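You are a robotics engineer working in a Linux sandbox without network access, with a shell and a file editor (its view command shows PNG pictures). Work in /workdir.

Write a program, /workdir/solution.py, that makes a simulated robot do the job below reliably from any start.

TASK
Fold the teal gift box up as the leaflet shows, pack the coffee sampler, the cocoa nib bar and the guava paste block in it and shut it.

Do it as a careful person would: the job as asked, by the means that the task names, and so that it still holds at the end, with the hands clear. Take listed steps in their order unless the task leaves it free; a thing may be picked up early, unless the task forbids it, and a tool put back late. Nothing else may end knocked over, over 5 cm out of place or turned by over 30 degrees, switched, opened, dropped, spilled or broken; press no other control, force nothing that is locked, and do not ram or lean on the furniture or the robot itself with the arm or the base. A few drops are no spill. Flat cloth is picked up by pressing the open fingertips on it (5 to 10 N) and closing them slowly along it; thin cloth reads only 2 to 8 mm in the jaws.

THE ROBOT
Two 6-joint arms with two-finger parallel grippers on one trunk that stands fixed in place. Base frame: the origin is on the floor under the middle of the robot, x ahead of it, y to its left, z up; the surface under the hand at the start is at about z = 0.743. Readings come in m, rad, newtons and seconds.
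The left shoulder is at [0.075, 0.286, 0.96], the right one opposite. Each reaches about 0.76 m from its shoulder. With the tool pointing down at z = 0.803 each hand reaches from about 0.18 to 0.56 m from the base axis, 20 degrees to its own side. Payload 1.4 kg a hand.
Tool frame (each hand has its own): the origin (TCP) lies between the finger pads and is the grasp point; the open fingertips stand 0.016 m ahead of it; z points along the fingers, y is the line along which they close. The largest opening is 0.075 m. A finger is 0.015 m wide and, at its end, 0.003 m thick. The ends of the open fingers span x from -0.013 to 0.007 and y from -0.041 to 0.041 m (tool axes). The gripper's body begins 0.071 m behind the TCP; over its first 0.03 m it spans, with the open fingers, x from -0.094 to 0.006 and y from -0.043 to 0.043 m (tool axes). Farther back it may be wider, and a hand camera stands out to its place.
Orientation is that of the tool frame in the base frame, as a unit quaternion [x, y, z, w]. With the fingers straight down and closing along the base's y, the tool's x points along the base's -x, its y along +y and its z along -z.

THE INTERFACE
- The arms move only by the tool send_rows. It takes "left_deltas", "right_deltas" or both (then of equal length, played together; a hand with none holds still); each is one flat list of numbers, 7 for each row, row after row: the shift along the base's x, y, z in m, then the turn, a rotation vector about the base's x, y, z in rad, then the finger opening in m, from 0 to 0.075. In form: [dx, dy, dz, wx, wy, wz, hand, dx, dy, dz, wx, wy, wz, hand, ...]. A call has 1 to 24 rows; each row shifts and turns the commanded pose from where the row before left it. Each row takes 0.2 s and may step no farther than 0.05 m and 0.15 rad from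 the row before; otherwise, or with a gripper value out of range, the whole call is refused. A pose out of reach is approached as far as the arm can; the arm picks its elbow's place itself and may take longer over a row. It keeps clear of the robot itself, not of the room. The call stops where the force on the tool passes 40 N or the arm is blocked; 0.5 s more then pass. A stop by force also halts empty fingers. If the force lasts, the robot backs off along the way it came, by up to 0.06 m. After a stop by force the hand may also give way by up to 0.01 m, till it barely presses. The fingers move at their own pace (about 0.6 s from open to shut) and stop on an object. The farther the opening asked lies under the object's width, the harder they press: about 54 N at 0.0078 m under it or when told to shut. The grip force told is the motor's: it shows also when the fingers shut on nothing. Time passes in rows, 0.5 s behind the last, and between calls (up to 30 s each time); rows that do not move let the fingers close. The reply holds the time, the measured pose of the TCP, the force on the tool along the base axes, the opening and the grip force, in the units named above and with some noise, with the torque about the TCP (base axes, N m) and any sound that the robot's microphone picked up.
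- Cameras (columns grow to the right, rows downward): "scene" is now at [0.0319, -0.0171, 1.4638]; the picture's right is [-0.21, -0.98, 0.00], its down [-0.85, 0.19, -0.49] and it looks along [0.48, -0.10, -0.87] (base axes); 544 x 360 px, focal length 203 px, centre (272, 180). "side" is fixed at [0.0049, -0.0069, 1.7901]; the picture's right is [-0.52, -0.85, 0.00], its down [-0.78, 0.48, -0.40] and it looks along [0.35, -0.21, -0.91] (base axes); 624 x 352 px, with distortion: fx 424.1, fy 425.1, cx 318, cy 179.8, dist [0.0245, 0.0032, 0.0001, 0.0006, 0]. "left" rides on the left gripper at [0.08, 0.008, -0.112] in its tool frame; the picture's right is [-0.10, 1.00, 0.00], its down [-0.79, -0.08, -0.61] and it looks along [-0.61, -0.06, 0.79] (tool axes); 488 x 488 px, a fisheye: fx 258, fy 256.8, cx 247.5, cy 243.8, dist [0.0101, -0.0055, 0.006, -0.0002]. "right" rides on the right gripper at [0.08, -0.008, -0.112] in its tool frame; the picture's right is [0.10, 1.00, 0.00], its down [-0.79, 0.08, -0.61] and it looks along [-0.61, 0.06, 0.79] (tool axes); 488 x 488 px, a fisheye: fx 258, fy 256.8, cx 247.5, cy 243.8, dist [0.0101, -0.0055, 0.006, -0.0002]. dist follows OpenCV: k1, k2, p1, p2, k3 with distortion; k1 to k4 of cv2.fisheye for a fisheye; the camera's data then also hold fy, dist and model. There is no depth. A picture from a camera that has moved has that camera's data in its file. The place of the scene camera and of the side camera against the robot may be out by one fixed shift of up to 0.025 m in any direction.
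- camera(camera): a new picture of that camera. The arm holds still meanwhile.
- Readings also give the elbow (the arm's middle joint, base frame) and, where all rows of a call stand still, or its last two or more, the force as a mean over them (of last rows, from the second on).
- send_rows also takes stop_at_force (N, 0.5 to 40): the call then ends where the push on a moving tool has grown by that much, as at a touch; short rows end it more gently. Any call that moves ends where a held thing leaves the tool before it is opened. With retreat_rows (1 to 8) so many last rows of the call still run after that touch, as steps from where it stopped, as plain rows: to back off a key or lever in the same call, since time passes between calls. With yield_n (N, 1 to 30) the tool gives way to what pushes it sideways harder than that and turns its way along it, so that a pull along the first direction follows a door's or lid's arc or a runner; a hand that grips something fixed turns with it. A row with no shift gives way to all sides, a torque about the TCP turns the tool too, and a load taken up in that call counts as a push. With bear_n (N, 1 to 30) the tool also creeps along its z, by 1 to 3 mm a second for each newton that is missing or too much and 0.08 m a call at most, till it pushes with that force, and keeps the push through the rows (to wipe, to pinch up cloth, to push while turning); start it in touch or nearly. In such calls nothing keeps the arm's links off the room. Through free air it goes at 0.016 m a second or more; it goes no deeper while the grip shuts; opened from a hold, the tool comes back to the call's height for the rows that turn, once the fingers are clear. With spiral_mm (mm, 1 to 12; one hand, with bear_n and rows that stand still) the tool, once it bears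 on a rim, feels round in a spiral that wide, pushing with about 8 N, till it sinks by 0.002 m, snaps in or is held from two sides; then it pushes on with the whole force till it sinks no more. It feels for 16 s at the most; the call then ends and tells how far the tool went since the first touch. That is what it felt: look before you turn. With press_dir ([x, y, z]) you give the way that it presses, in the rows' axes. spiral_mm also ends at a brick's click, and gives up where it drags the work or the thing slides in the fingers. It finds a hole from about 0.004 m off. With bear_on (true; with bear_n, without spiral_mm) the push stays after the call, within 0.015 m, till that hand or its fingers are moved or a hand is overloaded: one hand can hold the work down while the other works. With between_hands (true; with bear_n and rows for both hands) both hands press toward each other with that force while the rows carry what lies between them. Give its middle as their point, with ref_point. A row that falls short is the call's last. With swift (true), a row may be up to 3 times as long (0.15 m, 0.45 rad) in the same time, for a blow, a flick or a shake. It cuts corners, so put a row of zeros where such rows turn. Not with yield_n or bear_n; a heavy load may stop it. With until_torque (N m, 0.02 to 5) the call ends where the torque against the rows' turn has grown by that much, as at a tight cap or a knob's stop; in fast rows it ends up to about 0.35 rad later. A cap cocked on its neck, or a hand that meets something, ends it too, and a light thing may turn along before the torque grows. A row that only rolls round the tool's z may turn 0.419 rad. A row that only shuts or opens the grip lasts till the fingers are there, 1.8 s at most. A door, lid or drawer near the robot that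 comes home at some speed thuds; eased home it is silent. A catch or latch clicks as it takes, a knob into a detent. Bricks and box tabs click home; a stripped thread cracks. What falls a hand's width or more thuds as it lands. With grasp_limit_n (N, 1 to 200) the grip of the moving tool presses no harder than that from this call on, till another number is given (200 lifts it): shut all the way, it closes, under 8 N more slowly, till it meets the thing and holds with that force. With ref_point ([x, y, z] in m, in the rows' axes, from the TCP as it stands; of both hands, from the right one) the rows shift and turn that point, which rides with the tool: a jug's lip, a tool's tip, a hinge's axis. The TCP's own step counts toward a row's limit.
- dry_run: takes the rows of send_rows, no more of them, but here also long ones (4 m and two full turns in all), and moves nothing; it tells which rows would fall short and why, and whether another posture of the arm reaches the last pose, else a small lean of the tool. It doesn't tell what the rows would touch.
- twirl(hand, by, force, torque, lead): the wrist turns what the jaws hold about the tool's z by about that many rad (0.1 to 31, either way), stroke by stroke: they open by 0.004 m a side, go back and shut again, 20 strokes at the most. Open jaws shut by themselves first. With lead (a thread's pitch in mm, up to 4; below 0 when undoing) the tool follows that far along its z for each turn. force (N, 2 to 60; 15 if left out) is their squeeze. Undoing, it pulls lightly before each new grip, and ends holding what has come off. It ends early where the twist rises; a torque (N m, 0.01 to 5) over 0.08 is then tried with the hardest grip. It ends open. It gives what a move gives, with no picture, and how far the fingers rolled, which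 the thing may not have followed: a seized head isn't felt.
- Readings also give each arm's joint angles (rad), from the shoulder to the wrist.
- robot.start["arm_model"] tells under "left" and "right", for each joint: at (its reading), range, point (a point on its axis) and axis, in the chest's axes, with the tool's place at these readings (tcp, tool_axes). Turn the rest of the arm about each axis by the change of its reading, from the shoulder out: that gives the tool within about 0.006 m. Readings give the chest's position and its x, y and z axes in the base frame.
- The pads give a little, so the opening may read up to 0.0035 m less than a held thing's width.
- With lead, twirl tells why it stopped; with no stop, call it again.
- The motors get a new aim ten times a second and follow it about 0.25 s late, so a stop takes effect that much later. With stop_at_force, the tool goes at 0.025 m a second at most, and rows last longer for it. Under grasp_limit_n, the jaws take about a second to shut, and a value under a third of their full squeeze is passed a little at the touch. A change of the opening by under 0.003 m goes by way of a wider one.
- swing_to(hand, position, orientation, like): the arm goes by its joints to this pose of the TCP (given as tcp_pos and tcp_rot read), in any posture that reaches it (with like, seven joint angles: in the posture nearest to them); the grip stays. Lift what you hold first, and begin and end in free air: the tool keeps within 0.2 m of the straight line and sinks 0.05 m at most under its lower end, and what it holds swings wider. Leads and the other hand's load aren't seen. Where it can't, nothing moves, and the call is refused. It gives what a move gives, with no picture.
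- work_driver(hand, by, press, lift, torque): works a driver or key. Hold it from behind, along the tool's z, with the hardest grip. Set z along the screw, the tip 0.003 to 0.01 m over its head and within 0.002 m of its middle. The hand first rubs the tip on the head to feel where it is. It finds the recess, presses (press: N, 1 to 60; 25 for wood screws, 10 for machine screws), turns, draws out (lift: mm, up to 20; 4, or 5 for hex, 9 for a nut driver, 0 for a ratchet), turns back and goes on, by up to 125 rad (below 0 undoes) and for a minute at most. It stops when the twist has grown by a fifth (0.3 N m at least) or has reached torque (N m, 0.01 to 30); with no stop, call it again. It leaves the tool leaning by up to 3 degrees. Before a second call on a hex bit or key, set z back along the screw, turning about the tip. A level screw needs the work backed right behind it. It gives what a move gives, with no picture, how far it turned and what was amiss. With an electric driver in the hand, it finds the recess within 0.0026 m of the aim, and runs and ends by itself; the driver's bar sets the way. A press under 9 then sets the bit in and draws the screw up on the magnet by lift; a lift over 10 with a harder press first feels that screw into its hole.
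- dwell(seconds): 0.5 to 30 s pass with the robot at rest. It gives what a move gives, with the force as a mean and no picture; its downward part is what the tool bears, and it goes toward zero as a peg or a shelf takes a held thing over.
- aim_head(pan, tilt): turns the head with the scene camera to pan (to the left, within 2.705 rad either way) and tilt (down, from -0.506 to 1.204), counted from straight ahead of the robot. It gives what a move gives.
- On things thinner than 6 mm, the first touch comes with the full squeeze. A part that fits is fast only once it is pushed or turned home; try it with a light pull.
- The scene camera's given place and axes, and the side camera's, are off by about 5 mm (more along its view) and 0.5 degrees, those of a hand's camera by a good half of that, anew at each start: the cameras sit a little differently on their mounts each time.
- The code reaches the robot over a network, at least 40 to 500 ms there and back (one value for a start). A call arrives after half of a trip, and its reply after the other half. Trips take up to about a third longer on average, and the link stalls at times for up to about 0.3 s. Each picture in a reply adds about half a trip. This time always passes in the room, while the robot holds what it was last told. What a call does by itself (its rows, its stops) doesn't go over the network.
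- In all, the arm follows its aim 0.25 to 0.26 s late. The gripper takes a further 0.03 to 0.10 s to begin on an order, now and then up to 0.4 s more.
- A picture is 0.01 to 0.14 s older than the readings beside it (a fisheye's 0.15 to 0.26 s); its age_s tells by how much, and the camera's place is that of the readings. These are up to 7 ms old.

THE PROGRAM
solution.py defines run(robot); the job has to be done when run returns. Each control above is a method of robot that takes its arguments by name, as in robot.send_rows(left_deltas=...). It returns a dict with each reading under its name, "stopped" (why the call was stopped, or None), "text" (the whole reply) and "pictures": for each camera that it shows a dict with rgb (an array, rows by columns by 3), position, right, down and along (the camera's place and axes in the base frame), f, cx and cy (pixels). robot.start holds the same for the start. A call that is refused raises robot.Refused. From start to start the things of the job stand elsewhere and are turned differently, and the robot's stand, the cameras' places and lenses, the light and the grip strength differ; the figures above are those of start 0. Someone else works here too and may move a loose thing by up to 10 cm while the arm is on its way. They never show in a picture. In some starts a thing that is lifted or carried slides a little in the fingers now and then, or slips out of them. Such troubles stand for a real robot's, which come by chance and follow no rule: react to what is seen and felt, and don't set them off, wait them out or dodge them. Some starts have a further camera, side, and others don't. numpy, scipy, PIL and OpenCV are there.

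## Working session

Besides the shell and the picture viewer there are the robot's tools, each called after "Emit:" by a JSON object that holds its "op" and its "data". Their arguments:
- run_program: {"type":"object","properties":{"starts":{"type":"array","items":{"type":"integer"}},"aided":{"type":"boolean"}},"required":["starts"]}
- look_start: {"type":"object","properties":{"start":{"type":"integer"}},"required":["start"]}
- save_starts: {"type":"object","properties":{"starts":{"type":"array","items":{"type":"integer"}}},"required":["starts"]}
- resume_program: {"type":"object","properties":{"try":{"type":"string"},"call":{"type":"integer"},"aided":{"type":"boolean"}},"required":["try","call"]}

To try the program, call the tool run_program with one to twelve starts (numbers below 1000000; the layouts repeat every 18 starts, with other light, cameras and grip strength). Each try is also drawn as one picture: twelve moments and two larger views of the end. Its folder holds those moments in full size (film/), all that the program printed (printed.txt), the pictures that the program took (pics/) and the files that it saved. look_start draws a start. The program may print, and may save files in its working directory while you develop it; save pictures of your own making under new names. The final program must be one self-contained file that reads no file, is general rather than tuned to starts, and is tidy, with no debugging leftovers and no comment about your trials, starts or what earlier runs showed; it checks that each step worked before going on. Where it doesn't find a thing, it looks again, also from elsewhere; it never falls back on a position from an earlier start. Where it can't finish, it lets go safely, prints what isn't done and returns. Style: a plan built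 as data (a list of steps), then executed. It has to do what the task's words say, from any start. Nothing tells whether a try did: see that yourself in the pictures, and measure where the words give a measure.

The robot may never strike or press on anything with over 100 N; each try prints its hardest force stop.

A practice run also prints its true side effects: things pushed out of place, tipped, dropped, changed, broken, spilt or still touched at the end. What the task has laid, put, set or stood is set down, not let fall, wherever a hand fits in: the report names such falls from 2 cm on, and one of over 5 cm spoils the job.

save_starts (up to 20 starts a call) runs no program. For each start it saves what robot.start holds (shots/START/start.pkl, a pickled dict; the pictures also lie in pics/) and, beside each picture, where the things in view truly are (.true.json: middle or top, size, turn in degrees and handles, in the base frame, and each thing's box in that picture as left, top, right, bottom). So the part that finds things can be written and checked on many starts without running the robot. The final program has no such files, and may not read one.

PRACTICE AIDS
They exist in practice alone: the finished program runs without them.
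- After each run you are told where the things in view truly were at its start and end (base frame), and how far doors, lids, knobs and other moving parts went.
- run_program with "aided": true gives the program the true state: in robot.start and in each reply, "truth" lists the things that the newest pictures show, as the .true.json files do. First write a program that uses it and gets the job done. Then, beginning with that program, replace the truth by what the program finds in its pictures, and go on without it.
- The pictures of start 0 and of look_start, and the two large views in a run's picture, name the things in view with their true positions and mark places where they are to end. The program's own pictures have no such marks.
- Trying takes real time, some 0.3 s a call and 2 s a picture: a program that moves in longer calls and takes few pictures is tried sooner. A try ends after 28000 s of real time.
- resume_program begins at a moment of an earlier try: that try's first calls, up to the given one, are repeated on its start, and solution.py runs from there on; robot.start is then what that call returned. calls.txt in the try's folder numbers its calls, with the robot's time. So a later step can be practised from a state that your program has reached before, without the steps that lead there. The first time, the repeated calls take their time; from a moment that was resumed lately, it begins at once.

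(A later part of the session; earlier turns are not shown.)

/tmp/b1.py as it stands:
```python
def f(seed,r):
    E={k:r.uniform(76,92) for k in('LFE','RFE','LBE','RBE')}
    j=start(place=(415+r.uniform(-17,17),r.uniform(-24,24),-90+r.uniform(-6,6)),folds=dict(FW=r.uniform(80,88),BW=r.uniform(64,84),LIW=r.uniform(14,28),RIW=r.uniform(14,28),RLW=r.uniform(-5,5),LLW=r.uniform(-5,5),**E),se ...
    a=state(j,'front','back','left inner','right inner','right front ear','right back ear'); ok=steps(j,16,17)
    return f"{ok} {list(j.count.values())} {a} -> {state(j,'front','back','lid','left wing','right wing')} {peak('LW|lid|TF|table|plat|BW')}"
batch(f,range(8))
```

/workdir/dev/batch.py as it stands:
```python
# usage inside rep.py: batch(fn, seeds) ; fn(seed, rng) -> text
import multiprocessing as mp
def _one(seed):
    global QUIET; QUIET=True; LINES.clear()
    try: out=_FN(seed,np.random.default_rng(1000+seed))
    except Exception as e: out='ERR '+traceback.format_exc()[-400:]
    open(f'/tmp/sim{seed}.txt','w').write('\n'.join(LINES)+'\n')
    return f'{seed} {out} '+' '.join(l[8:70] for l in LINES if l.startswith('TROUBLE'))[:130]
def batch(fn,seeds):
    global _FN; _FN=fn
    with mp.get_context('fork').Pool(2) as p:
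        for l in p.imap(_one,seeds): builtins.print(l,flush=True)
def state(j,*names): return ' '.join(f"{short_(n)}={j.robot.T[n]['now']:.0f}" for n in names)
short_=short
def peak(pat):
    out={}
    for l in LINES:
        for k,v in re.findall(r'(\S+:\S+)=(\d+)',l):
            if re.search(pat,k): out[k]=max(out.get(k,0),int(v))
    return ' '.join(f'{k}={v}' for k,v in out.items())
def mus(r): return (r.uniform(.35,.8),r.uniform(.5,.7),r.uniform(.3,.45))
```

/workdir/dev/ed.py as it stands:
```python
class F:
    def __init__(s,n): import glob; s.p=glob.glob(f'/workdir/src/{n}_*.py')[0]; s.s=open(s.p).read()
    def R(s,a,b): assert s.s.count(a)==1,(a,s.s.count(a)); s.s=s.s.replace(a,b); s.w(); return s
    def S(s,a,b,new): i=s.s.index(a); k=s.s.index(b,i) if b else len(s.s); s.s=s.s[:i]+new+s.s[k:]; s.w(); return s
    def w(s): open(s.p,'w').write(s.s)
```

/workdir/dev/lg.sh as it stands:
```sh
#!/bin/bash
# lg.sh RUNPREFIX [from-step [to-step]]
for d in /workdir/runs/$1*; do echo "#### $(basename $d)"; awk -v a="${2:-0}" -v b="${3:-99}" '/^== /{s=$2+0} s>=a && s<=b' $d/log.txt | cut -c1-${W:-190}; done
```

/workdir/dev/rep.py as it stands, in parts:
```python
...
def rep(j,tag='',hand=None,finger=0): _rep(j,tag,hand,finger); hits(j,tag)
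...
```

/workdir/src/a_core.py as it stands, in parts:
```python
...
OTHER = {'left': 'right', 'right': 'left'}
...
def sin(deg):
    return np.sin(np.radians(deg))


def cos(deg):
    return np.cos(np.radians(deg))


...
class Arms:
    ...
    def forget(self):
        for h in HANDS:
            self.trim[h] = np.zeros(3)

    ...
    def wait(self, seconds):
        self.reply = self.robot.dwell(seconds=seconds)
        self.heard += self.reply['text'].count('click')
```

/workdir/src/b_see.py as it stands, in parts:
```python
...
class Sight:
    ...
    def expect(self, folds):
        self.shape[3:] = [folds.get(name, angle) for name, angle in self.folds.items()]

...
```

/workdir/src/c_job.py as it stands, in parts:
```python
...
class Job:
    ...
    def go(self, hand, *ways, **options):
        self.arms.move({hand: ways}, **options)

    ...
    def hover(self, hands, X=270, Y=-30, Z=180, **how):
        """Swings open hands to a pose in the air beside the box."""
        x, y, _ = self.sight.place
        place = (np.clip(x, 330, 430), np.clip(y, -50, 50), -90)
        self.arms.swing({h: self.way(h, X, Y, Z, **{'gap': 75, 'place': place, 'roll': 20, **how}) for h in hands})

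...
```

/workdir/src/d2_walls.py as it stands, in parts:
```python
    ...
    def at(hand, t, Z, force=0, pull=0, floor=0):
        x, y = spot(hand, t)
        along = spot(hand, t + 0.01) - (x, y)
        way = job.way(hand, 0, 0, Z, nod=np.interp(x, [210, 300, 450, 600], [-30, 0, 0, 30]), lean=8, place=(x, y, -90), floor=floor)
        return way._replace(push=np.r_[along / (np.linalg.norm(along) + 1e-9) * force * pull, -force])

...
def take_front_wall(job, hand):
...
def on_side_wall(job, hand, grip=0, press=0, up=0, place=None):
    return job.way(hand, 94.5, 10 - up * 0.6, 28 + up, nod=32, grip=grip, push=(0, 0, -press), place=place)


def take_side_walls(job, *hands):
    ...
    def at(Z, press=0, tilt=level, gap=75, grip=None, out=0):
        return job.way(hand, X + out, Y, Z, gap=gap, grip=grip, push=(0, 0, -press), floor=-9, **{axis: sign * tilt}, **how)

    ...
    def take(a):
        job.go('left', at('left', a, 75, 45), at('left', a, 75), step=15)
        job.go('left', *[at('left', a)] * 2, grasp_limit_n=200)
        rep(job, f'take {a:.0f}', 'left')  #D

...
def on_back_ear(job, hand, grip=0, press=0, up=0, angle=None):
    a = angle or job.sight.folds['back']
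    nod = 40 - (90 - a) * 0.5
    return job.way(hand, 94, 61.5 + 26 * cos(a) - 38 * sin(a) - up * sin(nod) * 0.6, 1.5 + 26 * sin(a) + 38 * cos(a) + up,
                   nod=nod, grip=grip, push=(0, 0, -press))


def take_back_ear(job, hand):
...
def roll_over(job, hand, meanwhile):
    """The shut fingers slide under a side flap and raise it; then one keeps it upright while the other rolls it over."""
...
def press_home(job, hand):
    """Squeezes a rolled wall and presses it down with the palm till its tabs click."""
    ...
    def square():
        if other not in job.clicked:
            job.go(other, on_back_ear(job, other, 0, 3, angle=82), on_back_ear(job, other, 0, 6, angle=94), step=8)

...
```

```bash
cd /workdir/dev; for s in 061_start27 061_start32 061_start34 061_start35 060_start16 061_start19; do W=150 ./lg.sh $s 10 11 | grep -v -e margin -e PRINT | tail -22; done
```

```text
#### 061_start27
== 10a fold the front wall up call 198 t=383
  202 grip l[ 43 -59  50] g2 F[ 0 -3  3] box[388 -20 -90] 
  208 over l[ 46 -10  30] g3 F[ 3 -3 12] box[350 -13 -94] front=141 LFE=-6 RFE=-6
 look (454, 0.86, 2127) [323.  -7. -93.] err[-1.9  0.7  0.3] front=99(80) back=6(23) lid=-9 LFE=1(-6) RFE=1(-6) RO=3(0)
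== 11a fold the back wall up call 216 t=426
  221 land r[117  56   3] g75 F[ 1 -1 13] box[333  -9 -93] tilt16 z0.762 back=21 RBE=5
  222 shut 69 r[117  63   1] g60 F[-3  4 16] box[333  -9 -93] tilt13 z0.759 
  223 risen 52 r[114  60   4] g57 F[-3  3 12] box[331  -8 -93] back=55
  !225 t=448 stopped in row 2 (right hand): the held thing left the tool; the commanded pose is now the measured one
  225 take 50 l[131  96  33] g2 F[ 0 -2  2] box[338 -12 -93] back=49
  231 both r[133  57  38] g33 F[ 1 -1  2] box[325 -17 -92] tilt1 z0.746 LW=4 RW=-8
  233 over r[134  25  35] g33 F[ 6 -2 18] box[414 -12 -92] tilt6 z0.751 LW=7 RBE=-3
 look (502, 0.91, 1790) [408. -13. -88.] err[-0.1  0.3  0.2] back=81 lid=-1 LFE=0(-6) RFE=-0(-6) RO=0(1) RT=-0(-0) RI=25(23)
 look (412, 0.9, 1990) [329.   0. -90.] err[-3.2  2.2  0.5] front=101(82) back=4(25)
  387 land r[116  54   2] g75 F[ 2 -2 16] box[329  -6 -91] tilt13 z0.759 back=18 RBE=6
  388 shut 69 r[116  61   0] g58 F[ 3 -4 17] box[329  -6 -90] tilt4 z0.749 
  389 risen 52 r[114  58   3] g56 F[ 0  5 10] box[327  -6 -90] back=68
  !391 t=679 stopped in row 2 (right hand): the held thing left the tool; the commanded pose is now the measured one
  391 take 48 l[132  90  39] g2 F[-1 -1  0] box[329  -8 -90] back=47
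  !397 t=692 left hand out of reach, approached as far as the arm can: row 1 (row 1: the arm can't take that pose from this
TROUBLE Trouble('the left hand fell short') ['back_wall:1217', 'go:737']
  397 exc l[130  61  48] g25 F[0 1 1] box[324 -10 -89] RBE=1
  398 exc r[130  61  42] g2 F[2 2 3] box[324 -10 -89] 
 look (543, 0.89, 2578) [ 279.  -21. -108.] err[ 0.8 -0.3 -0.3] front=84 back=43(42) lid=0(1) tuck=-8(-0) LFE=5(-1) LT=-1(-1) LI=20(19) RFE=-2(-1) RO=
== 11b fold the back wall up call 415 t=716
-- bring [328.   0. -90.]
  421 front wall l[ 41 -65  39] g2 F[1 3 0] box[ 279  -25 -108] back=42 front=84
 look (600, 0.92, 2448) [324.  -1. -91.] err[0.2 2.  0.1] LFE=-0(-1)
  435 land r[113  60   3] g74 F[-3  3 13] box[336  -7 -91] tilt33 z0.778 back=33
  436 shut 53 r[111  66   0] g58 F[ 2  0 13] box[341  -6 -92] tilt37 z0.782 back=37
  437 risen 48 r[111  63   2] g57 F[ 0  0 16] box[328  -6 -92] back=51
  439 take 82 l[136  64  41] g3 F[0 5 1] box[324 -15 -85] tilt1 z0.746 back=72 LBE=-7 LW=-11 RBE=6
  445 both r[135  56  35] g32 F[1 0 2] box[318 -10 -93] tilt2 z0.749 LBE=2 RBE=1 RW=-11
  447 over r[137  25  27] g32 F[ 3  1 12] box[399 -10 -93] tilt2 z0.747 LBE=-2 RBE=-4 RW=-8
 look (557, 0.9, 2052) [405.   1. -94.] err[-1.2  0.8  0.3] front=80 back=73
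-- bring [350.   0. -90.]
 look (682, 0.92, 2926) [342.  -0. -88.] err[-1.5 -0.8 -0.4] 
  231 grip l[ 47 -59  46] g3 F[-1 -4  8] box[355  -7 -88] 
  236 over l[ 49 -25  28] g3 F[ -4 -12  16] box[332  -6 -89] tilt1 z0.745 front=143 LFE=-9 RFE=-9
 look (492, 0.92, 2357) [318.  -7. -90.] err[-2.1  1.5 -0.2] front=101(88) back=4(18) lid=-6 LFE=0(-9) LO=4(1) RFE=-2(-12)
== 11a fold the back wall up call 244 t=469
  249 land r[116  54   0] g75 F[-1 -1 16] box[320  -8 -90] tilt12 z0.758 back=18 RBE=1
  250 shut 69 r[115  60  -1] g59 F[ 2 -1 16] box[320  -8 -89] tilt1 z0.745 
  251 risen 52 r[113  59   2] g56 F[-1  5 10] box[319  -8 -89] back=69 RFE=-12
  !252 t=490 stopped in row 10 (left hand): the force on the tool passed its limit at 40 N (the readings are from after the
TROUBLE Trouble('stopped in row 10 (left hand): the force on the tool passed its limit at 40 N (the readings ['back_wall:1210', 'pinch:1131', 'take:12
  252 exc l[151 101  30] g75 F[1 0 2] box[323  -8 -90] tilt2 z0.746 
  253 exc r[115  81  31] g56 F[1 1 2] box[323  -8 -90] tilt2 z0.746 
 look (701, 0.96, 2753) [319.  -8. -89.] err[-0.7 -0.6 -0.4] front=88 back=29 LFE=-9(-9) LO=-0(0) RFE=-13(-12)
== 11b fold the back wall up call 270 t=517
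  277 land r[116  54   4] g75 F[ 0  0 10] box[326  -7 -89] tilt22 z0.768 back=27
  278 shut 61 r[115  65   0] g57 F[ 3 -3 10] box[326  -8 -89] tilt20 z0.766 
  279 risen 52 r[112  60   1] g57 F[ 0  3 13] box[321  -8 -89] back=58
  281 take 73 l[133  68  45] g2 F[-1  3  0] box[315 -12 -86] tilt1 z0.745 back=68 LBE=-4 RBE=-10
  287 both r[129  56  38] g2 F[ 1 -1  1] box[317  -7 -91] tilt9 z0.748 LBE=2 RBE=-3
  289 over r[131  17  22] g2 F[ 2 -1 13] box[391   0 -92] tilt3 z0.747 LBE=-2
 look (578, 0.91, 2113) [399.   0. -88.] err[-1.2 -0.4 -0.5] back=78 lid=1
 look (476, 0.89, 2280) [327.  -2. -91.] err[-2.4  1.6  0.9] front=100(80) back=5(21) lid=-8 LFE=1(-8) LI=25(20) RFE=0(-8) RO=3(1)
== 11a fold the back wall up call 269 t=534
  276 land r[114  56   1] g74 F[ 2 -1 14] box[326  -1 -91] tilt11 z0.756 back=15 RBE=6
  277 shut 69 r[115  62  -1] g61 F[ 1  0 14] box[327  -2 -90] tilt1 z0.746 
  278 risen 52 r[113  56   2] g56 F[1 4 7] box[320  -2 -90] back=67
  !279 t=558 stopped in row 8 (left hand): the force on the tool passed its limit at 40 N (the readings are from after the 
TROUBLE Trouble('stopped in row 8 (left hand): the force on the tool passed its limit at 40 N (the readings  ['back_wall:1210', 'pinch:1131', 'take:12
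  279 exc l[153  94  32] g75 F[ 0 -1  0] box[323  -2 -90] tilt1 z0.746 
  280 exc r[114  77  29] g57 F[0 0 1] box[323  -2 -90] tilt1 z0.746 
 look (444, 0.93, 2300) [284.  -1. -99.] err[-4.7  0.6  0.5] front=107(77) back=1 lid=-3 LFE=-9(-8) RFE=-6(-8) RT=5(0)
== 11b fold the back wall up call 297 t=588
-- bring [328.   0. -90.]
  302 front wall l[ 40 -50  38] g2 F[-1  1  0] box[290  -2 -99] tilt13 z0.759 back=26 front=94
 look (443, 0.92, 2028) [334.   1. -90.] err[-3.9  1.4  0.4] front=106(86) back=1(26) RT=6(0)
  315 land r[116  55   2] g75 F[-1  1 18] box[335   2 -90] tilt20 z0.766 
  316 shut 69 r[116  67  -2] g58 F[ 1 -4 17] box[340   1 -90] tilt27 z0.773 
  317 risen 52 r[113  59   2] g57 F[-1  4 10] box[333   2 -91] back=54
  !319 t=643 stopped in row 2 (right hand): the held thing left the tool; the commanded pose is now the measured one
  319 take 45 l[133  88  36] g2 F[ 0  1 -1] box[333   2 -90] back=43 LBE=5
  325 both r[133  60  42] g2 F[ 3 -1  5] box[331  -1 -90] tilt2 z0.748 LBE=0 RBE=-1
  327 over r[134  27  35] g3 F[ 4 -1 14] box[404  -4 -88] tilt3 z0.748 LBE=-3
 look (577, 0.9, 2219) [409.  -6. -90.] err[-0.7 -0.2  0.9] front=88 back=81 lid=2 LO=-1(0) LT=-0(-1)
#### 060_start16
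== 10a fold the front wall up call 261 t=551
  266 grip l[ 47 -57  47] g2 F[-1 -1  6] box[394 -13 -87] 
  271 over l[ 50 -28  30] g3 F[ -3 -13  18] box[326 -12 -90] tilt2 z0.747 back=20 front=144 LFE=-11 LI=21 LW=-4 RFE=-11
 look (384, 0.86, 2141) [315.  -9. -91.] err[-1.8  1.3 -0.1] front=102(88) back=10(22) lid=-14 LFE=-2(-10) LO=3(1) LI=24(19) RFE=-2(-13) RW=-2(-0) RO=
== 11a fold the back wall up call 279 t=595
  284 land r[117  55   3] g75 F[ 0 -3 13] box[317 -13 -91] tilt14 z0.759 
  285 shut 68 r[115  65   1] g56 F[-2  5 14] box[316 -13 -90] tilt4 z0.748 
  286 risen 52 r[112  57   3] g56 F[-1  5  9] box[312 -14 -90] back=70 LW=-1 RFE=-13
  288 take 54 l[135  82  41] g4 F[-5  0  3] box[313 -15 -91] back=64 LBE=-4
  294 both r[134  63  44] g33 F[2 0 2] box[314 -27 -90] tilt2 z0.747 LW=5 RW=-7
  296 over r[135  24  29] g33 F[ 6  1 16] box[409 -18 -92] tilt3 z0.748 LW=1 RBE=-4
 look (411, 0.9, 1513) [416. -17. -89.] err[-1.7  0.1 -0.7] back=82 lid=-3 LFE=-0(-10) RFE=-0(-13) RO=-0(0)
== 11c fold the back wall up call 377 t=702
-- bring [328.   0. -90.]
TROUBLE Trouble('the left hand cannot reach') ['carry_by_front:1073', 'take_front_wall:1059', 'swing:271']
  377 exc l[285 166 169] g75 F[-2 -3 -2] box[274 -75 -68] 
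  378 exc r[274 -63 169] g75 F[-2 -1  1] box[274 -75 -68] 
 look (596, 0.9, 2685) [265. -74. -67.] err[ 0.5 -0.5 -0.2] LO=0(0) LI=18(21)
-- bring [328.   0. -90.]
TROUBLE Trouble('the left hand cannot reach') ['carry_by_front:1073', 'take_front_wall:1059', 'swing:271']
  395 exc l[283 168 170] g75 F[-2 -4 -1] box[275 -75 -68] front=85
  396 exc r[274 -65 168] g75 F[-4 -3 -3] box[275 -75 -68] 
 look (595, 0.91, 2684) [265. -74. -68.] err[ 1.2 -0.4 -0.4] LFE=-6(2)
-- bring [328.   0. -90.]
TROUBLE Trouble('the left hand cannot reach') ['carry_by_front:1073', 'take_front_wall:1059', 'swing:271']
  413 exc l[284 166 170] g75 F[ 1  0 -1] box[275 -75 -68] 
  414 exc r[273 -65 170] g75 F[-5 -6 -2] box[275 -75 -68] 
 look (605, 0.92, 2672) [265. -74. -68.] err[ 1.  -0.4 -0.5] LFE=-6(2)
TROUBLE Trouble('the left hand cannot reach') ['back_wall:1208', 'go:737']
  431 exc l[285 166 169] g75 F[0 1 0] box[275 -75 -68] tilt1 z0.745 
  432 exc r[274 -64 169] g75 F[-4 -6 -3] box[275 -75 -68] tilt1 z0.745 
 look (613, 0.91, 2695) [265. -74. -68.] err[ 1.1 -0.2 -0.4] LFE=-5(2)
EXC Trouble('it did not work in 3 tries') ['perform:1625']
end t= 802.5
```

```bash
cd /workdir/dev; export OMP_NUM_THREADS=1; python3 - <<'E'
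from ed import F
f=F('d2')
f.R('def roll_over(job, hand, meanwhile):','def roll_over(job, hand):')
f.R("""    meanwhile()
    rep(job, 'square', OTHER[hand])  #D
""","")
f.R("    job.arms.wait(4)\n    rep(job, 'rolled'","    rep(job, 'rolled'")
f.S("\n    def square():","    press_home(job, hand)\n","""    job.hover([hand])
    if other in job.clicked:
        take_side_walls(job, other)
        job.go(other, on_side_wall(job, other, press=8))
        roll_over(job, hand)
        job.arms.wait(4)
    else:
        hold = partial(on_front_wall, job, other)
        take_front_wall(job, other)
        job.go(other, hold(press=8, angle=82), step=8)
        roll_over(job, hand)
        job.go(other, hold(press=3, angle=92), *[hold(40, angle=88)] * 3, hold(40, 100, angle=88), step=15)
        take_back_ear(job, other)
        job.go(other, on_back_ear(job, other, 0, 3, angle=82), on_back_ear(job, other, 0, 6, angle=94), step=8)
        rep(job, 'square', other)  #D
""")
f.R("""        job.go('left', at('left', a, 75, 45), at('left', a, 75), step=15)
""","""        a = np.clip(a, 60, 88)
        job.go('left', at('left', a, 75, 45), at('left', a, 75), step=15)
""").R("take(min(now + 10, 88))","take(now + 10)")
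E
sed -i 's/range(8)/range(6)/; s/LW|lid/[LR]LW|lid/' /tmp/b1.py; time python3 rep.py < /tmp/b1.py; head -70 /tmp/sim0.txt
```

```text
0 False [3] front=86 back=74 LI=26 RI=25 RFE=86 RBE=79 -> front=86 back=74 lid=-1 LW=-3 RW=-3  Trouble('the right side flap did not roll over') ['side_wall:1 Trouble('force stop in row 3') ['carry_by_front:1073', 'take_f Trou
1 False [3] front=81 back=65 LI=16 RI=15 RFE=76 RBE=90 -> front=80 back=65 lid=-1 LW=3 RW=5  Trouble('the hand missed the back ear') ['side_wall:1379'] Trouble('the hand missed the back ear') ['side_wall:1379'] Trouble('the
2 False [3] front=81 back=80 LI=19 RI=27 RFE=82 RBE=82 -> front=81 back=80 lid=-0 LW=-1 RW=-2  Trouble('the right side flap did not roll over') ['side_wall:1 Trouble('the hand missed the front wall') ['carry_by_front:107 Trou
3 False [3] front=85 back=83 LI=24 RI=17 RFE=80 RBE=87 -> front=78 back=79 lid=-0 LW=2 RW=66 rF-:table=12 rpalm:RLW=6 rF-2:RLW=7 rF-3:RLW=15 Trouble('the right side flap did not roll over') ['side_wall:1 Trouble('the right side flap did not roll over') ['side_wall:1 Trou
4 False [3] front=85 back=68 LI=25 RI=23 RFE=78 RBE=82 -> front=84 back=68 lid=-1 LW=-5 RW=-3 rF-:table=25 rF+:table=12 Trouble('the hand missed the back ear') ['side_wall:1379'] Trouble('the hand missed the back ear') ['side_wall:1379'] Trouble('the
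5 False [3] front=84 back=77 LI=18 RI=27 RFE=91 RBE=86 -> front=84 back=78 lid=-1 LW=2 RW=-3 rF-:table=23 rF+:table=5 Trouble('the right side flap did not roll over') ['side_wall:1 Trouble('force stop in row 3') ['carry_by_front:1073', 'take_f Trou
== 16a roll the right side wall over the ears call 0 t=0
  6 front wall l[ 42 -63  39] g3 F[-3 -4  2] box[415 -14 -92] 
        lF+:FW=27 lF-:FW=14
  12 under r[160  -3  15] g-3 F[ 5  6 -3] box[415 -14 -92] front=81 RI=38 RO=16 RT=7
        lF+:FW=22 lF-:FW=12 rF-:RIW=2 rF-2:RIW=2 rF+:RIW=5
  13 raised r[108  -1  51] g-3 F[ 5  6 -3] box[415 -13 -92] RBE=85 RI=25 RO=78 RT=0
        lF+:FW=13 lF-:FW=9 rF-2:RIW=1 rF+:RIW=1 rF-:RIW=3 rF-:RWT=2 rF+:ROW=4
  14 spread r[128   5  42] g45 F[ 9  7 -4] box[418  -6 -90] tilt9 z0.7546 front=91 RBE=90 RFE=90 RO=90
        lF+:FW=19 lF-:FW=15 rF+:ROW=4 rF-:ROW=10
  15 rolled r[127   5  53] g33 F[ 7 -4 22] box[419  -4 -90] front=82 RBE=96 RFE=101 RI=29 RT=16
        lF+:FW=26 lF-:FW=17 rF-:ROW=12 rF-:RWT=13 rF-:RIW=10
  21 ear l[108  39  35] g3 F[-5 -2  3] box[426   2 -93] back=77 front=87 LBE=95 RBE=90 RFE=90 RI=26
        lF+:FW=20 lF-:FW=17 rF-:RWT=21 rF-:RIW=9 lF+:LBE=42 lF-:LBE=55
  22 square l[108  34  29] g3 F[-1  9  4] box[426   2 -93] back=86
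        lF+:LBE=30 lF-:LBE=30 rF-:RWT=13 rF-:RIW=1 lF+:LFE=15
  25 squeezed [93. 34. 43.] g-3.4 gf0 F[-2. -1.  9.] t=20.36383183578112 i=32.136541164849525 heard=0
        lF+:LFE=12 lF+:LBE=50 lF-:LBE=30 rF-:RWT=18 rF-:RIW=2 rF-2:RIW=16 rF-2:RWT=21 rpalm:RIW=0
PRINT   trouble: the right side flap did not roll over
TROUBLE Trouble('the right side flap did not roll over') ['side_wall:1382']
  25 exc l[109  32  30] g3 F[-2  5  4] box[425   3 -92] RI=32 RT=20
  25 exc r[93 34 43] g-3 F[ 1 -2  9] box[425   3 -92] 
  37 look  box[419  59 -98] back=74 LBE=84 RBE=79 RFE=86 RI=25 RO=52 RT=13
        lF+:LBE=26 lF-:LBE=24 rpalm:RIW=0 rF-2:RIW=15 lF+:LFE=7 rF-2:RWT=4 rF-3:RIW=3
== 16b roll the right side wall over the ears call 37 t=72
-- bring [415.   0. -90.]
PRINT   trouble: force stop in row 3
TROUBLE Trouble('force stop in row 3') ['carry_by_front:1073', 'take_front_wall:1062', 'go:737']
  43 exc l[ 66 -82  65] g45 F[ 0 -1  1] box[420  59 -98] front=91 RFE=89
        lF+:FW=43
  43 exc r[379  20 154] g75 F[0 0 0] box[420  59 -98] 
  55 look  box[420  59 -98] front=86 RFE=86
        lF+:FW=3
-- bring [415.   0. -90.]
  59 front wall l[ 42 -63  39] g3 F[-1  1  3] box[420  59 -98] 
        lF+:FW=22 lF-:FW=13
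  63 look  box[415   3 -89] 
        lF+:FW=29 lF-:FW=14
  68 front wall l[ 42 -64  39] g3 F[-3 -4  2] box[416   3 -89] 
        lF+:FW=12 lF-:FW=10
  73 under r[155  -7  17] g-3 F[ 3  6 -3] box[415   3 -89] front=81
        lF+:FW=27 lF-:FW=14
  74 raised r[105  -7  51] g-3 F[ 4  6 -3] box[416   4 -88] RBE=87 RFE=88 RO=81
        lF+:FW=22 lF-:FW=12 rF+:ROW=3
  75 spread r[128   1  41] g45 F[ 9  7 -4] box[418  12 -87] tilt9 z0.7543 front=91 RBE=91 RO=90
        lF+:FW=21 lF-:FW=15 rF+:ROW=3 rF-:ROW=10
  76 rolled r[128   2  51] g33 F[ 7 -4 20] box[420  13 -86] front=82 RBE=95 RFE=100 RT=21
        lF+:FW=26 lF-:FW=17 rF-:ROW=12 rF-:RWT=13 rF-:RIW=4
  81 ear l[107  41  36] g3 F[-5 -2  3] box[426  20 -90] back=77 front=87 LBE=94 RBE=90 RFE=90
        lF+:FW=20 lF-:FW=16 rF-:RWT=17 lF+:LBE=60 lF-:LBE=50 rF-:RIW=3
  82 square l[107  36  30] g3 F[-1  9  4] box[426  20 -90] back=87
        lF+:LBE=30 lF-:LBE=27 rF-:RWT=13 lF+:LFE=13
  85 squeezed [94. 31. 43.] g-3.4 gf0 F[-2. -1.  8.] t=21.21101862669116 i=30.826857443877206 heard=0
        lF+:LFE=11 lF+:LBE=32 lF-:LBE=32 rF-:RWT=18 rF-2:RIW=17 rF-2:RWT=28
PRINT   trouble: the right side flap did not roll over
TROUBLE Trouble('the right side flap did not roll over') ['side_wall:1382']
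  85 exc l[108  35  30] g3 F[-2  5  4] box[426  20 -89] RI=31
  85 exc r[94 31 43] g-3 F[ 1 -2  8] box[426  20 -89] 
  97 look  box[416  74 -95] back=74 LBE=84 RBE=79 RFE=86 RI=25 RO=53 RT=14
        lF+:LFE=10 lF+:LBE=26 lF-:LBE=24 rpalm:RIW=1 rF-2:RIW=13 rF-2:RWT=5 rF-3:RIW=1 lF-:FW=1
== 16c roll the right side wall over the ears call 97 t=190
-- bring [415.   0. -90.]
  107 front wall l[ 32 -86  25] g-3 F[-3 -5  3] box[422  72 -94] 
        lF+:FW=2 lF+2:FW=14
PRINT   trouble: the hand missed the front wall
TROUBLE Trouble('the hand missed the front wall') ['carry_by_front:1073']
  107 exc l[ 32 -86  25] g-3 F[-3 -5  3] box[422  72 -94] 
  107 exc r[375   3 155] g75 F[ 0 -7 -1] box[422  72 -94] 
  119 look  box[422  72 -94] 
        lF+2:FW=1
-- bring [415.   0. -90.]
real	2m23.006s
user	4m15.696s
sys	0m0.212s
```

```bash
cd /workdir/dev; export OMP_NUM_THREADS=1; python3 - <<'E'
from ed import F
f=F('d2')
f.R("gap=gap, finger=1, push=(-inward, 0, -down), floor=5)","gap=gap, finger=-1, push=(-inward, 0, -down), floor=5)")
f.S("    job.go(hand, at(146, 25","    job.sight.expect({f'{hand} outer': 75","""    job.arms.forget()
    job.go(hand, at(153, 28, 54, 18, 0, 2), at(143, 53, 52, 20, 0, 2), at(124, 75, 50, 22, 0, 2), at(101, 85, 50, 22, 0, 2), step=10)
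    rep(job, 'raised', hand, 1)  #D
    job.go(hand, at(92, 87, 50, 22, 20, 2), at(77, 87, 48, 23, 40, 2), step=8)
    rep(job, 'spread', hand, 1)  #D
    job.go(hand, at(61, 71, 25, 25, 46, 2, 2), at(55, 50, 8, 25, 48, 1, 3), at(59, 34, 0, 25, 44, 0, 3), at(69, 26, 0, 25, 35, 0, 2),
           step=8)
""")
E
sed -i 's/ok=steps(j,16,17)/PLAN[16]=PLAN[16]._replace(tries=1); PLAN[17]=PLAN[17]._replace(tries=1); ok=steps(j,16,17)/; s/range(6)/range(10)/' /tmp/b1.py; time python3 rep.py < /tmp/b1.py; head -70 /tmp/sim0.txt
```

```text
0 False [1] front=86 back=74 LI=26 RI=25 RFE=86 RBE=79 -> front=86 back=74 lid=-1 LW=-3 RW=-3  Trouble('the right side flap did not roll over') ['side_wall:1
1 False [1] front=81 back=65 LI=16 RI=15 RFE=76 RBE=90 -> front=80 back=65 lid=-1 LW=3 RW=5  Trouble('the right side flap did not roll over') ['side_wall:1
2 False [1] front=81 back=80 LI=19 RI=27 RFE=82 RBE=82 -> front=81 back=80 lid=-0 LW=-1 RW=-2 rF+2:TF=10 rF+3:TF=4 rF+:RLW=1 rF+2:RLW=1 Trouble('force stop in row 2') ['side_wall:1382', 'press_home:
3 False [1] front=85 back=83 LI=24 RI=17 RFE=80 RBE=87 -> front=84 back=83 lid=-0 LW=2 RW=-4  Trouble('the right side flap did not roll over') ['side_wall:1
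4 False [1] front=85 back=68 LI=25 RI=23 RFE=78 RBE=82 -> front=84 back=68 lid=-1 LW=-5 RW=-3  Trouble('force stop in row 1') ['side_wall:1382', 'press_home:
5 False [1, 1] front=84 back=77 LI=18 RI=27 RFE=91 RBE=86 -> front=84 back=84 lid=-0 LW=2 RW=-3  Trouble('the left side flap did not roll over') ['side_wall:13
6 False [1] front=83 back=77 LI=21 RI=26 RFE=86 RBE=80 -> front=83 back=77 lid=-1 LW=-4 RW=3  Trouble('force stop in row 1') ['side_wall:1382', 'press_home:
7 True [1, 1] front=82 back=70 LI=14 RI=25 RFE=89 RBE=79 -> front=84 back=83 lid=-0 LW=3 RW=-0  
8 False [1] front=80 back=68 LI=19 RI=16 RFE=89 RBE=92 -> front=80 back=68 lid=-1 LW=-1 RW=-3  Trouble('the right side flap did not roll over') ['side_wall:1
9 False [1] front=84 back=63 LI=16 RI=27 RFE=81 RBE=80 -> front=83 back=63 lid=-1 LW=3 RW=-4  Trouble('the right side flap did not roll over') ['side_wall:1
== 16a roll the right side wall over the ears call 0 t=0
  6 front wall l[ 42 -63  39] g3 F[-3 -4  2] box[415 -14 -92] 
        lF+:FW=27 lF-:FW=14
  12 under r[160  -3  15] g-3 F[ 5  6 -3] box[415 -14 -92] front=81 RI=38 RO=16 RT=7
        lF+:FW=22 lF-:FW=12 rF-:RIW=2 rF-2:RIW=2 rF+:RIW=5
  13 raised r[107  -9  74] g-3 F[ 4 -1 -6] box[416 -13 -91] tilt9 z0.7548 front=90 RBE=87 RFE=90 RI=25 RO=80 RT=0
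        lF+:FW=21 lF-:FW=16 rF-2:RIW=1 rF+:RIW=1 rF-:RIW=1 rF+:RWT=3 rF+:ROW=3
  14 spread r[120   9  51] g39 F[ 9 -1  4] box[420  -8 -89] tilt8 z0.7539 RBE=90 RO=90
        lF+:FW=27 lF-:FW=17 rF+:ROW=3 rF+:RWT=3 rF-:RWT=8
  15 rolled r[127  11  53] g33 F[ 6 -3 21] box[421  -4 -89] front=82 RBE=96 RFE=101 RI=30 RT=16
        lF+:FW=28 lF-:FW=18 rF-:RWT=19 rF-:ROW=11 rF-:RIW=11
  21 ear l[107  39  35] g3 F[-5 -2  3] box[428   1 -93] back=77 front=87 LBE=94 RBE=90 RFE=90 RI=26 RT=19
        lF+:FW=27 lF-:FW=18 rF-:RWT=14 rF-:RIW=10 lF+:LBE=70 lF-:LBE=57
  22 square l[108  33  30] g3 F[-2  9  5] box[427   2 -92] back=85
        lF+:LBE=29 lF-:LBE=30 rF-:RWT=15 rF-:RIW=1 lF+:LFE=19
  25 squeezed [93. 35. 44.] g-3.4 gf0 F[-2. -1.  9.] t=20.38342285082332 i=32.02255215948375 heard=0
        lF+:LFE=18 lF+:LBE=30 lF-:LBE=31 rF-:RWT=17 rF-:RIW=7 rF-2:RIW=13 rF-2:RWT=3 rpalm:RIW=0
PRINT   trouble: the right side flap did not roll over
TROUBLE Trouble('the right side flap did not roll over') ['side_wall:1382']
  25 exc l[108  33  30] g3 F[-2  5  4] box[427   2 -92] RI=32
  25 exc r[93 35 44] g-3 F[ 1 -2  9] box[427   2 -92] 
  37 look  box[420  57 -98] back=74 LBE=84 RBE=79 RFE=86 RI=25 RO=52 RT=12
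        lF+:LFE=8 lF+:LBE=17 lF-:LBE=17 rpalm:RIW=1 rF-2:RIW=16 rF-2:RWT=3 rF-3:RIW=1
EXC it did not work in 1 tries {16: 1}
real	1m46.235s
user	3m11.937s
sys	0m0.137s
```

```bash
cd /workdir/dev; export OMP_NUM_THREADS=1; python3 - <<'E'
from ed import F
f=F('d2')
f.S("    job.go(hand, at(205, 8, 56","    rep(job, 'raised'","""    job.go(hand, at(205, 8, 56, 12), at(184, 10, 56, 12, 0, 1), step=10)
    rep(job, 'under', hand, 1)  #D
    job.arms.forget()
    job.go(hand, *[at(98 + (86 - a / 15) * cos(a), 2 + (86 - a / 15) * sin(a), 54, 12 + a / 8, 0, 2 * sin(a), -2 * cos(a))
                   for a in range(16, 89, 18)], step=10)
""")
f.R("job.go(hand, at(92, 87, 50, 22, 20, 2), at(77, 87, 48, 23, 40, 2), step=8)","job.go(hand, at(91, 85, 52, 23, 20, 2), at(77, 85, 48, 23, 40, 2), step=8)")
f.R("hold(press=8, angle=82)","hold(press=12, angle=82)")
E
time python3 rep.py < /tmp/b1.py; head -70 /tmp/sim0.txt
```

```text
0 False [1] front=86 back=74 LI=26 RI=25 RFE=86 RBE=79 -> front=86 back=74 lid=-1 LW=-3 RW=-3  Trouble('the right side flap did not roll over') ['side_wall:1
1 False [1] front=81 back=65 LI=16 RI=15 RFE=76 RBE=90 -> front=80 back=65 lid=-1 LW=3 RW=5  Trouble('the right side flap did not roll over') ['side_wall:1
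2 False [1] front=81 back=80 LI=19 RI=27 RFE=82 RBE=82 -> front=81 back=80 lid=-0 LW=-1 RW=-2  Trouble('the right side flap did not roll over') ['side_wall:1
3 False [1, 1] front=85 back=83 LI=24 RI=17 RFE=80 RBE=87 -> front=85 back=84 lid=-10 LW=16 RW=-4 lF+2:LLW=5 lF+3:LLW=3 Trouble('the left side flap did not roll over') ['side_wall:13
4 False [1] front=85 back=68 LI=25 RI=23 RFE=78 RBE=82 -> front=84 back=68 lid=-1 LW=-5 RW=-3  Trouble('the right side flap did not roll over') ['side_wall:1
5 False [1] front=84 back=77 LI=18 RI=27 RFE=91 RBE=86 -> front=84 back=78 lid=-1 LW=2 RW=-3 lF+2:LLW=1 lF+3:LLW=1 Trouble('the right side flap did not roll over') ['side_wall:1
6 False [1] front=83 back=77 LI=21 RI=26 RFE=86 RBE=80 -> front=83 back=77 lid=-1 LW=-4 RW=3  Trouble('the right side flap did not roll over') ['side_wall:1
7 False [1] front=82 back=70 LI=14 RI=25 RFE=89 RBE=79 -> front=82 back=70 lid=-1 LW=3 RW=-0  Trouble('the right side flap did not roll over') ['side_wall:1
8 False [1] front=80 back=68 LI=19 RI=16 RFE=89 RBE=92 -> front=80 back=68 lid=-1 LW=-1 RW=-3  Trouble('the right side flap did not roll over') ['side_wall:1
9 False [1] front=84 back=63 LI=16 RI=27 RFE=81 RBE=80 -> front=84 back=63 lid=-1 LW=3 RW=-4  Trouble('the right side flap did not roll over') ['side_wall:1
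== 16a roll the right side wall over the ears call 0 t=0
  6 front wall l[ 42 -63  39] g3 F[-3 -4  2] box[415 -14 -92] 
        lF+:FW=27 lF-:FW=14
  12 under r[183  -4  12] g-3 F[ 5  6 -3] box[415 -14 -92] front=81 RI=37 RO=4 RT=5
        lF+:FW=21 lF-:FW=12 rF-:RIW=2
  13 raised r[101  -3  85] g-3 F[ 4  6 -2] box[415 -14 -92] RBE=86 RO=80 RT=9
        lF+:FW=21 lF-:FW=12 rF-:RIW=1 rF+:RIW=2
  14 spread r[88 -2 78] g39 F[ 3 -4  3] box[416 -14 -92] RFE=89 RI=58 RO=85 RT=29
        lF+:FW=21 lF-:FW=12 rF+:RIW=8 rF-:RIW=2
  15 rolled r[70 10 53] g34 F[-4 -4 16] box[416 -13 -92] RBE=89 RI=100 RO=89 RT=37
        lF+:FW=21 lF-:FW=12 rF+:RIW=15
  21 ear l[88 32 36] g3 F[-2 -4  4] box[418 -23 -91] back=77 front=87 LBE=88 RI=105 RT=44
        lF+:FW=14 lF-:FW=9 rF+:RIW=11 lF+:LBE=29 lF-:LBE=31
  22 square l[87 23 32] g3 F[3 2 7] box[415 -25 -90] back=84 RI=110
        lF+:LBE=22 lF-:LBE=33 rF+:RIW=5
  25 squeezed [72. 33. 39.] g-3.4 gf0 F[ 3.  6. -0.] t=38.08326742086459 i=97.66350795840171 heard=0
        lF+:LBE=27 lF-:LBE=32 rF+:RIW=5 rF+2:RIW=2 rF-:RIW=4
PRINT   trouble: the right side flap did not roll over
TROUBLE Trouble('the right side flap did not roll over') ['side_wall:1383']
  25 exc l[84 22 30] g3 F[2 1 6] box[427 -36 -82] LBE=78 RI=98 RO=84 RT=38
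  25 exc r[72 33 39] g-3 F[-6  2  0] box[427 -36 -82] 
  37 look  box[419 -65 -80] back=74 LBE=74 RBE=79 RFE=86 RI=63 RO=51 RT=25
        lF+:LBE=20 lF-:LBE=18 rF-:RIW=4 lF-:LFE=13 rF+:RIW=6
EXC it did not work in 1 tries {16: 1}
real	1m17.150s
user	2m28.146s
sys	0m0.118s
```

```bash
cd /workdir/dev; export OMP_NUM_THREADS=1; python3 - <<'E'
from ed import F
f=F('d2')
f.R("54, 12 + a / 8, 0, 2 * sin(a), -2 * cos(a))","min(54, 70 - a / 2), 12 + a / 8, 0, 2 * sin(a), -2 * cos(a))")
f.R("job.go(hand, at(91, 85, 52, 23, 20, 2), at(77, 85, 48, 23, 40, 2), step=8)","job.go(hand, *[at(96, 84, 22, 23, 54, 2)] * 3, at(76, 83, 33, 23, 54, 2), step=8)")
f.R("at(61, 71, 25, 25, 46, 2, 2)","at(61, 71, 25, 25, 48, 2, 2)")
E
time python3 rep.py < /tmp/b1.py; head -70 /tmp/sim0.txt
```

```text
0 True [1, 1] front=86 back=74 LI=26 RI=25 RFE=86 RBE=79 -> front=86 back=84 lid=-0 LW=-3 RW=-3  
1 False [1] front=81 back=65 LI=16 RI=15 RFE=76 RBE=90 -> front=80 back=65 lid=-1 LW=3 RW=5  Trouble('the right side flap did not roll over') ['side_wall:1
2 True [1, 1] front=81 back=80 LI=19 RI=27 RFE=82 RBE=82 -> front=84 back=84 lid=-0 LW=-1 RW=-2  
3 False [1, 1] front=85 back=83 LI=24 RI=17 RFE=80 RBE=87 -> front=86 back=84 lid=-0 LW=2 RW=-4 lF+2:LLW=14 lF+3:LLW=9 Trouble('the left side flap did not roll over') ['side_wall:13
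4 False [1] front=85 back=68 LI=25 RI=23 RFE=78 RBE=82 -> front=84 back=68 lid=-1 LW=-5 RW=-3  Trouble('the right side flap did not roll over') ['side_wall:1
5 True [1, 1] front=84 back=77 LI=18 RI=27 RFE=91 RBE=86 -> front=84 back=84 lid=-0 LW=2 RW=-3  
6 True [1, 1] front=83 back=77 LI=21 RI=26 RFE=86 RBE=80 -> front=84 back=84 lid=-0 LW=-4 RW=3  
7 True [1, 1] front=82 back=70 LI=14 RI=25 RFE=89 RBE=79 -> front=84 back=83 lid=-0 LW=3 RW=-0  
8 False [1] front=80 back=68 LI=19 RI=16 RFE=89 RBE=92 -> front=80 back=68 lid=-1 LW=-1 RW=-3  Trouble('the right side flap did not roll over') ['side_wall:1
9 False [1] front=84 back=63 LI=16 RI=27 RFE=81 RBE=80 -> front=83 back=63 lid=-1 LW=3 RW=-4  Trouble('the right side flap did not roll over') ['side_wall:1
== 16a roll the right side wall over the ears call 0 t=0
  6 front wall l[ 42 -63  39] g3 F[-3 -4  2] box[415 -14 -92] 
        lF+:FW=27 lF-:FW=14
  12 under r[183  -4  12] g-3 F[ 5  6 -3] box[415 -14 -92] front=81 RI=37 RO=4 RT=5
        lF+:FW=21 lF-:FW=12 rF-:RIW=2
  13 raised r[100  -3  85] g-3 F[ 3  0 -3] box[416 -14 -92] RBE=87 RO=81 RT=9
        lF+:FW=21 lF-:FW=12 rF-:RIW=1 rF+:RIW=3
  14 spread r[118   8  60] g54 F[1 0 5] box[415 -13 -92] RFE=89 RI=53 RO=85 RT=19
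        lF+:FW=21 lF-:FW=12 rF+:RIW=4 rF-:RIW=2
  15 rolled r[99  1 37] g36 F[-1 -2 11] box[415 -13 -92] RBE=90 RI=107 RO=89 RT=35
        lF+:FW=21 lF-:FW=12 rF-:RIW=12 rF+:ROW=21
  21 ear l[93 35 36] g3 F[-3 -4  4] box[419 -15 -92] back=77 front=87 LBE=90 RT=42
        lF+:FW=14 lF-:FW=9 rF+:ROW=6 rF-:RIW=5 lF+:LBE=30 lF-:LBE=34
  22 square l[93 27 30] g3 F[2 4 5] box[417 -15 -92] back=87 RI=110
        lF+:LBE=31 lF-:LBE=32 rF+:ROW=4 rF-:RIW=4
  25 squeezed [93. 22. 29.] g8.8 gf0 F[-2.  0.  4.] t=58.66430739487567 i=121.12265768192422 heard=0
        lF+:LBE=32 lF-:LBE=33 rF+:ROW=19 rF-:RIW=47 rF+2:ROW=26 rF+3:ROW=48 rF-2:RIW=9 rF-3:RIW=6
  26 palm10 [93. 23. 25.] g9.0 gf0 F[-7. -3. 25.] t=60.91964187850917 i=118.92310574120691 heard=0
        lF+:LBE=30 lF-:LBE=32 rF+:ROW=12 rF+2:ROW=3 rF-:RIW=15 rF-2:RIW=5 rF-3:RIW=2 rF+3:ROW=2
  27 palm18 [93. 23. 19.] g9.1 gf0 F[-4. -1. 26.] t=61.55623320282091 i=118.32128571118353 heard=0
        lF+:LBE=31 lF-:LBE=31 rF+:ROW=9 rF+2:ROW=2 rF+3:ROW=2 rF-:RIW=8 rF-2:RIW=4 rF-3:RIW=1
  28 palm20 [93. 22. 16.] g9.1 gf0 F[-2. -0. 25.] t=63.54383410362326 i=116.45664260747178 heard=0
        lF+:LBE=29 lF-:LBE=32 rF+:ROW=6 rF+2:ROW=1 rF+3:ROW=5 rF-:RIW=4 rpalm:RWT=28 rF-2:RIW=0
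  29 palm22 [93. 22. 15.] g9.4 gf0 F[-1. -1. 27.] t=67.69362750620405 i=112.2514566878645 heard=0
        lF+:LBE=31 lF-:LBE=32 rF+:ROW=3 rpalm:RWT=19 rF-:RIW=2
  30 palm22 [93. 21. 14.] g10.1 gf0 F[-1. -1. 27.] t=72.68865065412737 i=106.73248109059843 heard=0
        lF+:LBE=30 lF-:LBE=31 rF+:ROW=4 rpalm:RWT=24 rF-:RIW=2
  31 open [88. 19. 16.] g26.4 gf0 F[0. 1. 0.] t=56.31735510256141 i=107.99425599397372 heard=0
        lF+:LBE=29 lF-:LBE=32 rF+:ROW=3 rpalm:RWT=28 rF-:RIW=4
  33 squeezed [96. 17. 20.] g8.9 gf0 F[ 1.  2. -2.] t=59.512669374941005 i=120.32706137907707 heard=0
        lF+:LBE=51 lF-:LBE=33 rpalm:RWT=6 rF-:RIW=15 rF+2:ROW=2 rF+3:ROW=5 rF+:ROW=11 rF-2:RIW=12 rF-3:RIW=10
  34 palm10 [95. 18. 19.] g9.1 gf0 F[-6. -3. 23.] t=62.63980946657893 i=117.34404275556562 heard=0
        lF+:LBE=28 lF-:LBE=32 rF+:ROW=9 rF+2:ROW=3 rF-:RIW=11 rF-2:RIW=1 rF+3:ROW=1
  35 palm18 [95. 17. 15.] g9.1 gf0 F[-4. -2. 27.] t=64.27981174776322 i=115.77356485921486 heard=0
        lF+:LBE=29 lF-:LBE=31 rF+:ROW=5 rF+2:ROW=8 rF+3:ROW=11 rF-:RIW=7 rF-2:RIW=6 rF-3:RIW=9 rpalm:RWT=12
  36 palm20 [95. 17. 14.] g9.3 gf0 F[-4. -2. 29.] t=68.50317262234307 i=111.63072466339018 heard=0
        lF+:LBE=29 lF-:LBE=31 rF+:ROW=2 rF+2:ROW=2 rpalm:RWT=18 rF-:RIW=1 rF-2:RIW=1 rF-3:RIW=1 rF+3:ROW=3
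  37 palm22 [95. 17. 13.] g9.5 gf0 F[-3. -2. 30.] t=72.69750192178465 i=107.33231928399059 heard=0
        lF+:LBE=30 lF-:LBE=31 rF+:ROW=1 rF+2:ROW=2 rF+3:ROW=3 rpalm:RWT=23 rF-:RIW=1 rF-2:RIW=1 rF-3:RIW=1
  38 palm22 [95. 15. 11.] g10.0 gf0 F[-1. -1. 30.] t=90.62072661494976 i=90.0394246208345 heard=1
        lF+:LBE=30 lF-:LBE=31 rF+:ROW=2 rF+2:ROW=1 rF+3:ROW=0 rpalm:RWT=32 rF-:RIW=1 rF-2:RIW=0 rF-3:RIW=5
  39 open [98. 15. 12.] g26.0 gf0 F[ 0. -0.  1.] t=90.24744477308563 i=90.01491190146075 heard=1
        lF+:LBE=30 lF-:LBE=31 rF+:ROW=1 rpalm:RWT=32 rF-3:RIW=4
  43 look  box[413 -16 -91] back=83 LBE=84 RI=90 RT=90
        lF+:LBE=34 lF-:LBE=33 rpalm:RWT=4
== 17a roll the left side wall over the ears call 43 t=79
  52 under l[184  -6  12] g-3 F[-4  6 -3] box[411 -16 -90] LI=38 LO=3 LT=6
        rF+:ROW=24 rF+2:ROW=39 rF-:RIW=29 rF-2:RIW=45 lF-:LIW=4
  53 raised l[100  -4  86] g-3 F[-3  0 -3] box[411 -16 -90] LBE=88 LFE=89 LO=81 LT=9
        rF+:ROW=4 rF+2:ROW=4 rF-:RIW=4 rF-2:RIW=4 lF-:LIW=1 lF+:LIW=3
  54 spread l[118   6  61] g54 F[-1  0  5] box[411 -17 -90] LI=51 LO=87 LT=18
        rF+:ROW=4 rF+2:ROW=4 rF-:RIW=4 rF-2:RIW=4 lF+:LIW=4 lF-:LIW=3
  55 rolled l[100  -4  31] g35 F[2 0 7] box[411 -16 -90] LI=108 LT=41
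        rF+:ROW=4 rF+2:ROW=3 rF-:RIW=4 rF-2:RIW=4 lF-:LIW=4 lF+:LOW=5
  59 squeezed [93. 16. 23.] g8.9 gf0 F[ 1. -5. -1.] t=59.39611346793838 i=120.50211484188458 heard=1
        rF+:ROW=6 rF+2:ROW=2 rF-:RIW=4 rF-2:RIW=5 lF+:LOW=34 lF-:LIW=17 lF+2:LOW=7 lF-2:LIW=17 lF-3:LIW=2 lF+3:LOW=2
  60 palm10 [93. 17. 20.] g9.0 gf0 F[-5.  2. 21.] t=61.037036162531805 i=118.85987423572968 heard=1
        rF+:ROW=5 rF-:RIW=4 rF-2:RIW=5 lF+:LOW=13 lF+2:LOW=7 lF+3:LOW=2 lF-:LIW=13 lF-2:LIW=3 lF-3:LIW=1
  61 palm18 [93. 17. 16.] g9.1 gf0 F[-3.  1. 25.] t=61.66162489973283 i=118.24690722050657 heard=1
        rF+:ROW=6 rF-:RIW=5 rF-2:RIW=6 lF+:LOW=6 lF+2:LOW=2 lF+3:LOW=2 lF-:LIW=16 lF-2:LIW=4 lF-3:LIW=2 lpalm:LWT=16
  62 palm20 [93. 17. 15.] g9.3 gf0 F[-2.  1. 27.] t=65.87214355093182 i=114.0610308895277 heard=1
        rF+:ROW=6 rF-:RIW=4 rF-2:RIW=5 lF+:LOW=4 lpalm:LWT=24 lF-:LIW=3 lF-2:LIW=1 lF-3:LIW=2
  63 palm22 [93. 16. 14.] g9.6 gf0 F[-1.  1. 29.] t=70.71411035053293 i=109.11994108099981 heard=1
        rF+:ROW=5 rF-:RIW=4 rF-2:RIW=5 lF+:LOW=4 lpalm:LWT=28 lF-:LIW=1 lF-2:LIW=1 lF-3:LIW=1
  64 palm22 [93. 16. 14.] g10.3 gf0 F[-1.  1. 30.] t=74.04375425008566 i=105.2660653794701 heard=1
        rF+:ROW=5 rF-:RIW=4 rF-2:RIW=5 lF+:LOW=6 lpalm:LWT=29 lF-:LIW=2 lF-2:LIW=1 lF-3:LIW=2 rF+2:ROW=1
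  65 open [94. 15. 15.] g26.3 gf0 F[ 2. -0.  1.] t=61.57545972039806 i=110.18715184037674 heard=1
        rF+:ROW=6 rF+2:ROW=1 rF-:RIW=4 rF-2:RIW=4 lF+:LOW=4 lpalm:LWT=29 lF-:LIW=2
  67 squeezed [94. 16. 20.] g8.9 gf0 F[ 3. -6. -4.] t=59.70892349705228 i=120.17804288700522 heard=1
        rF+:ROW=5 rF+2:ROW=3 rF-:RIW=4 rF-2:RIW=5 lpalm:LWT=5 lF-:LIW=9 lF+:LOW=15 lF+2:LOW=6 lF-2:LIW=6 lF-3:LIW=5
real	2m44.746s
user	5m16.926s
sys	0m0.147s
```

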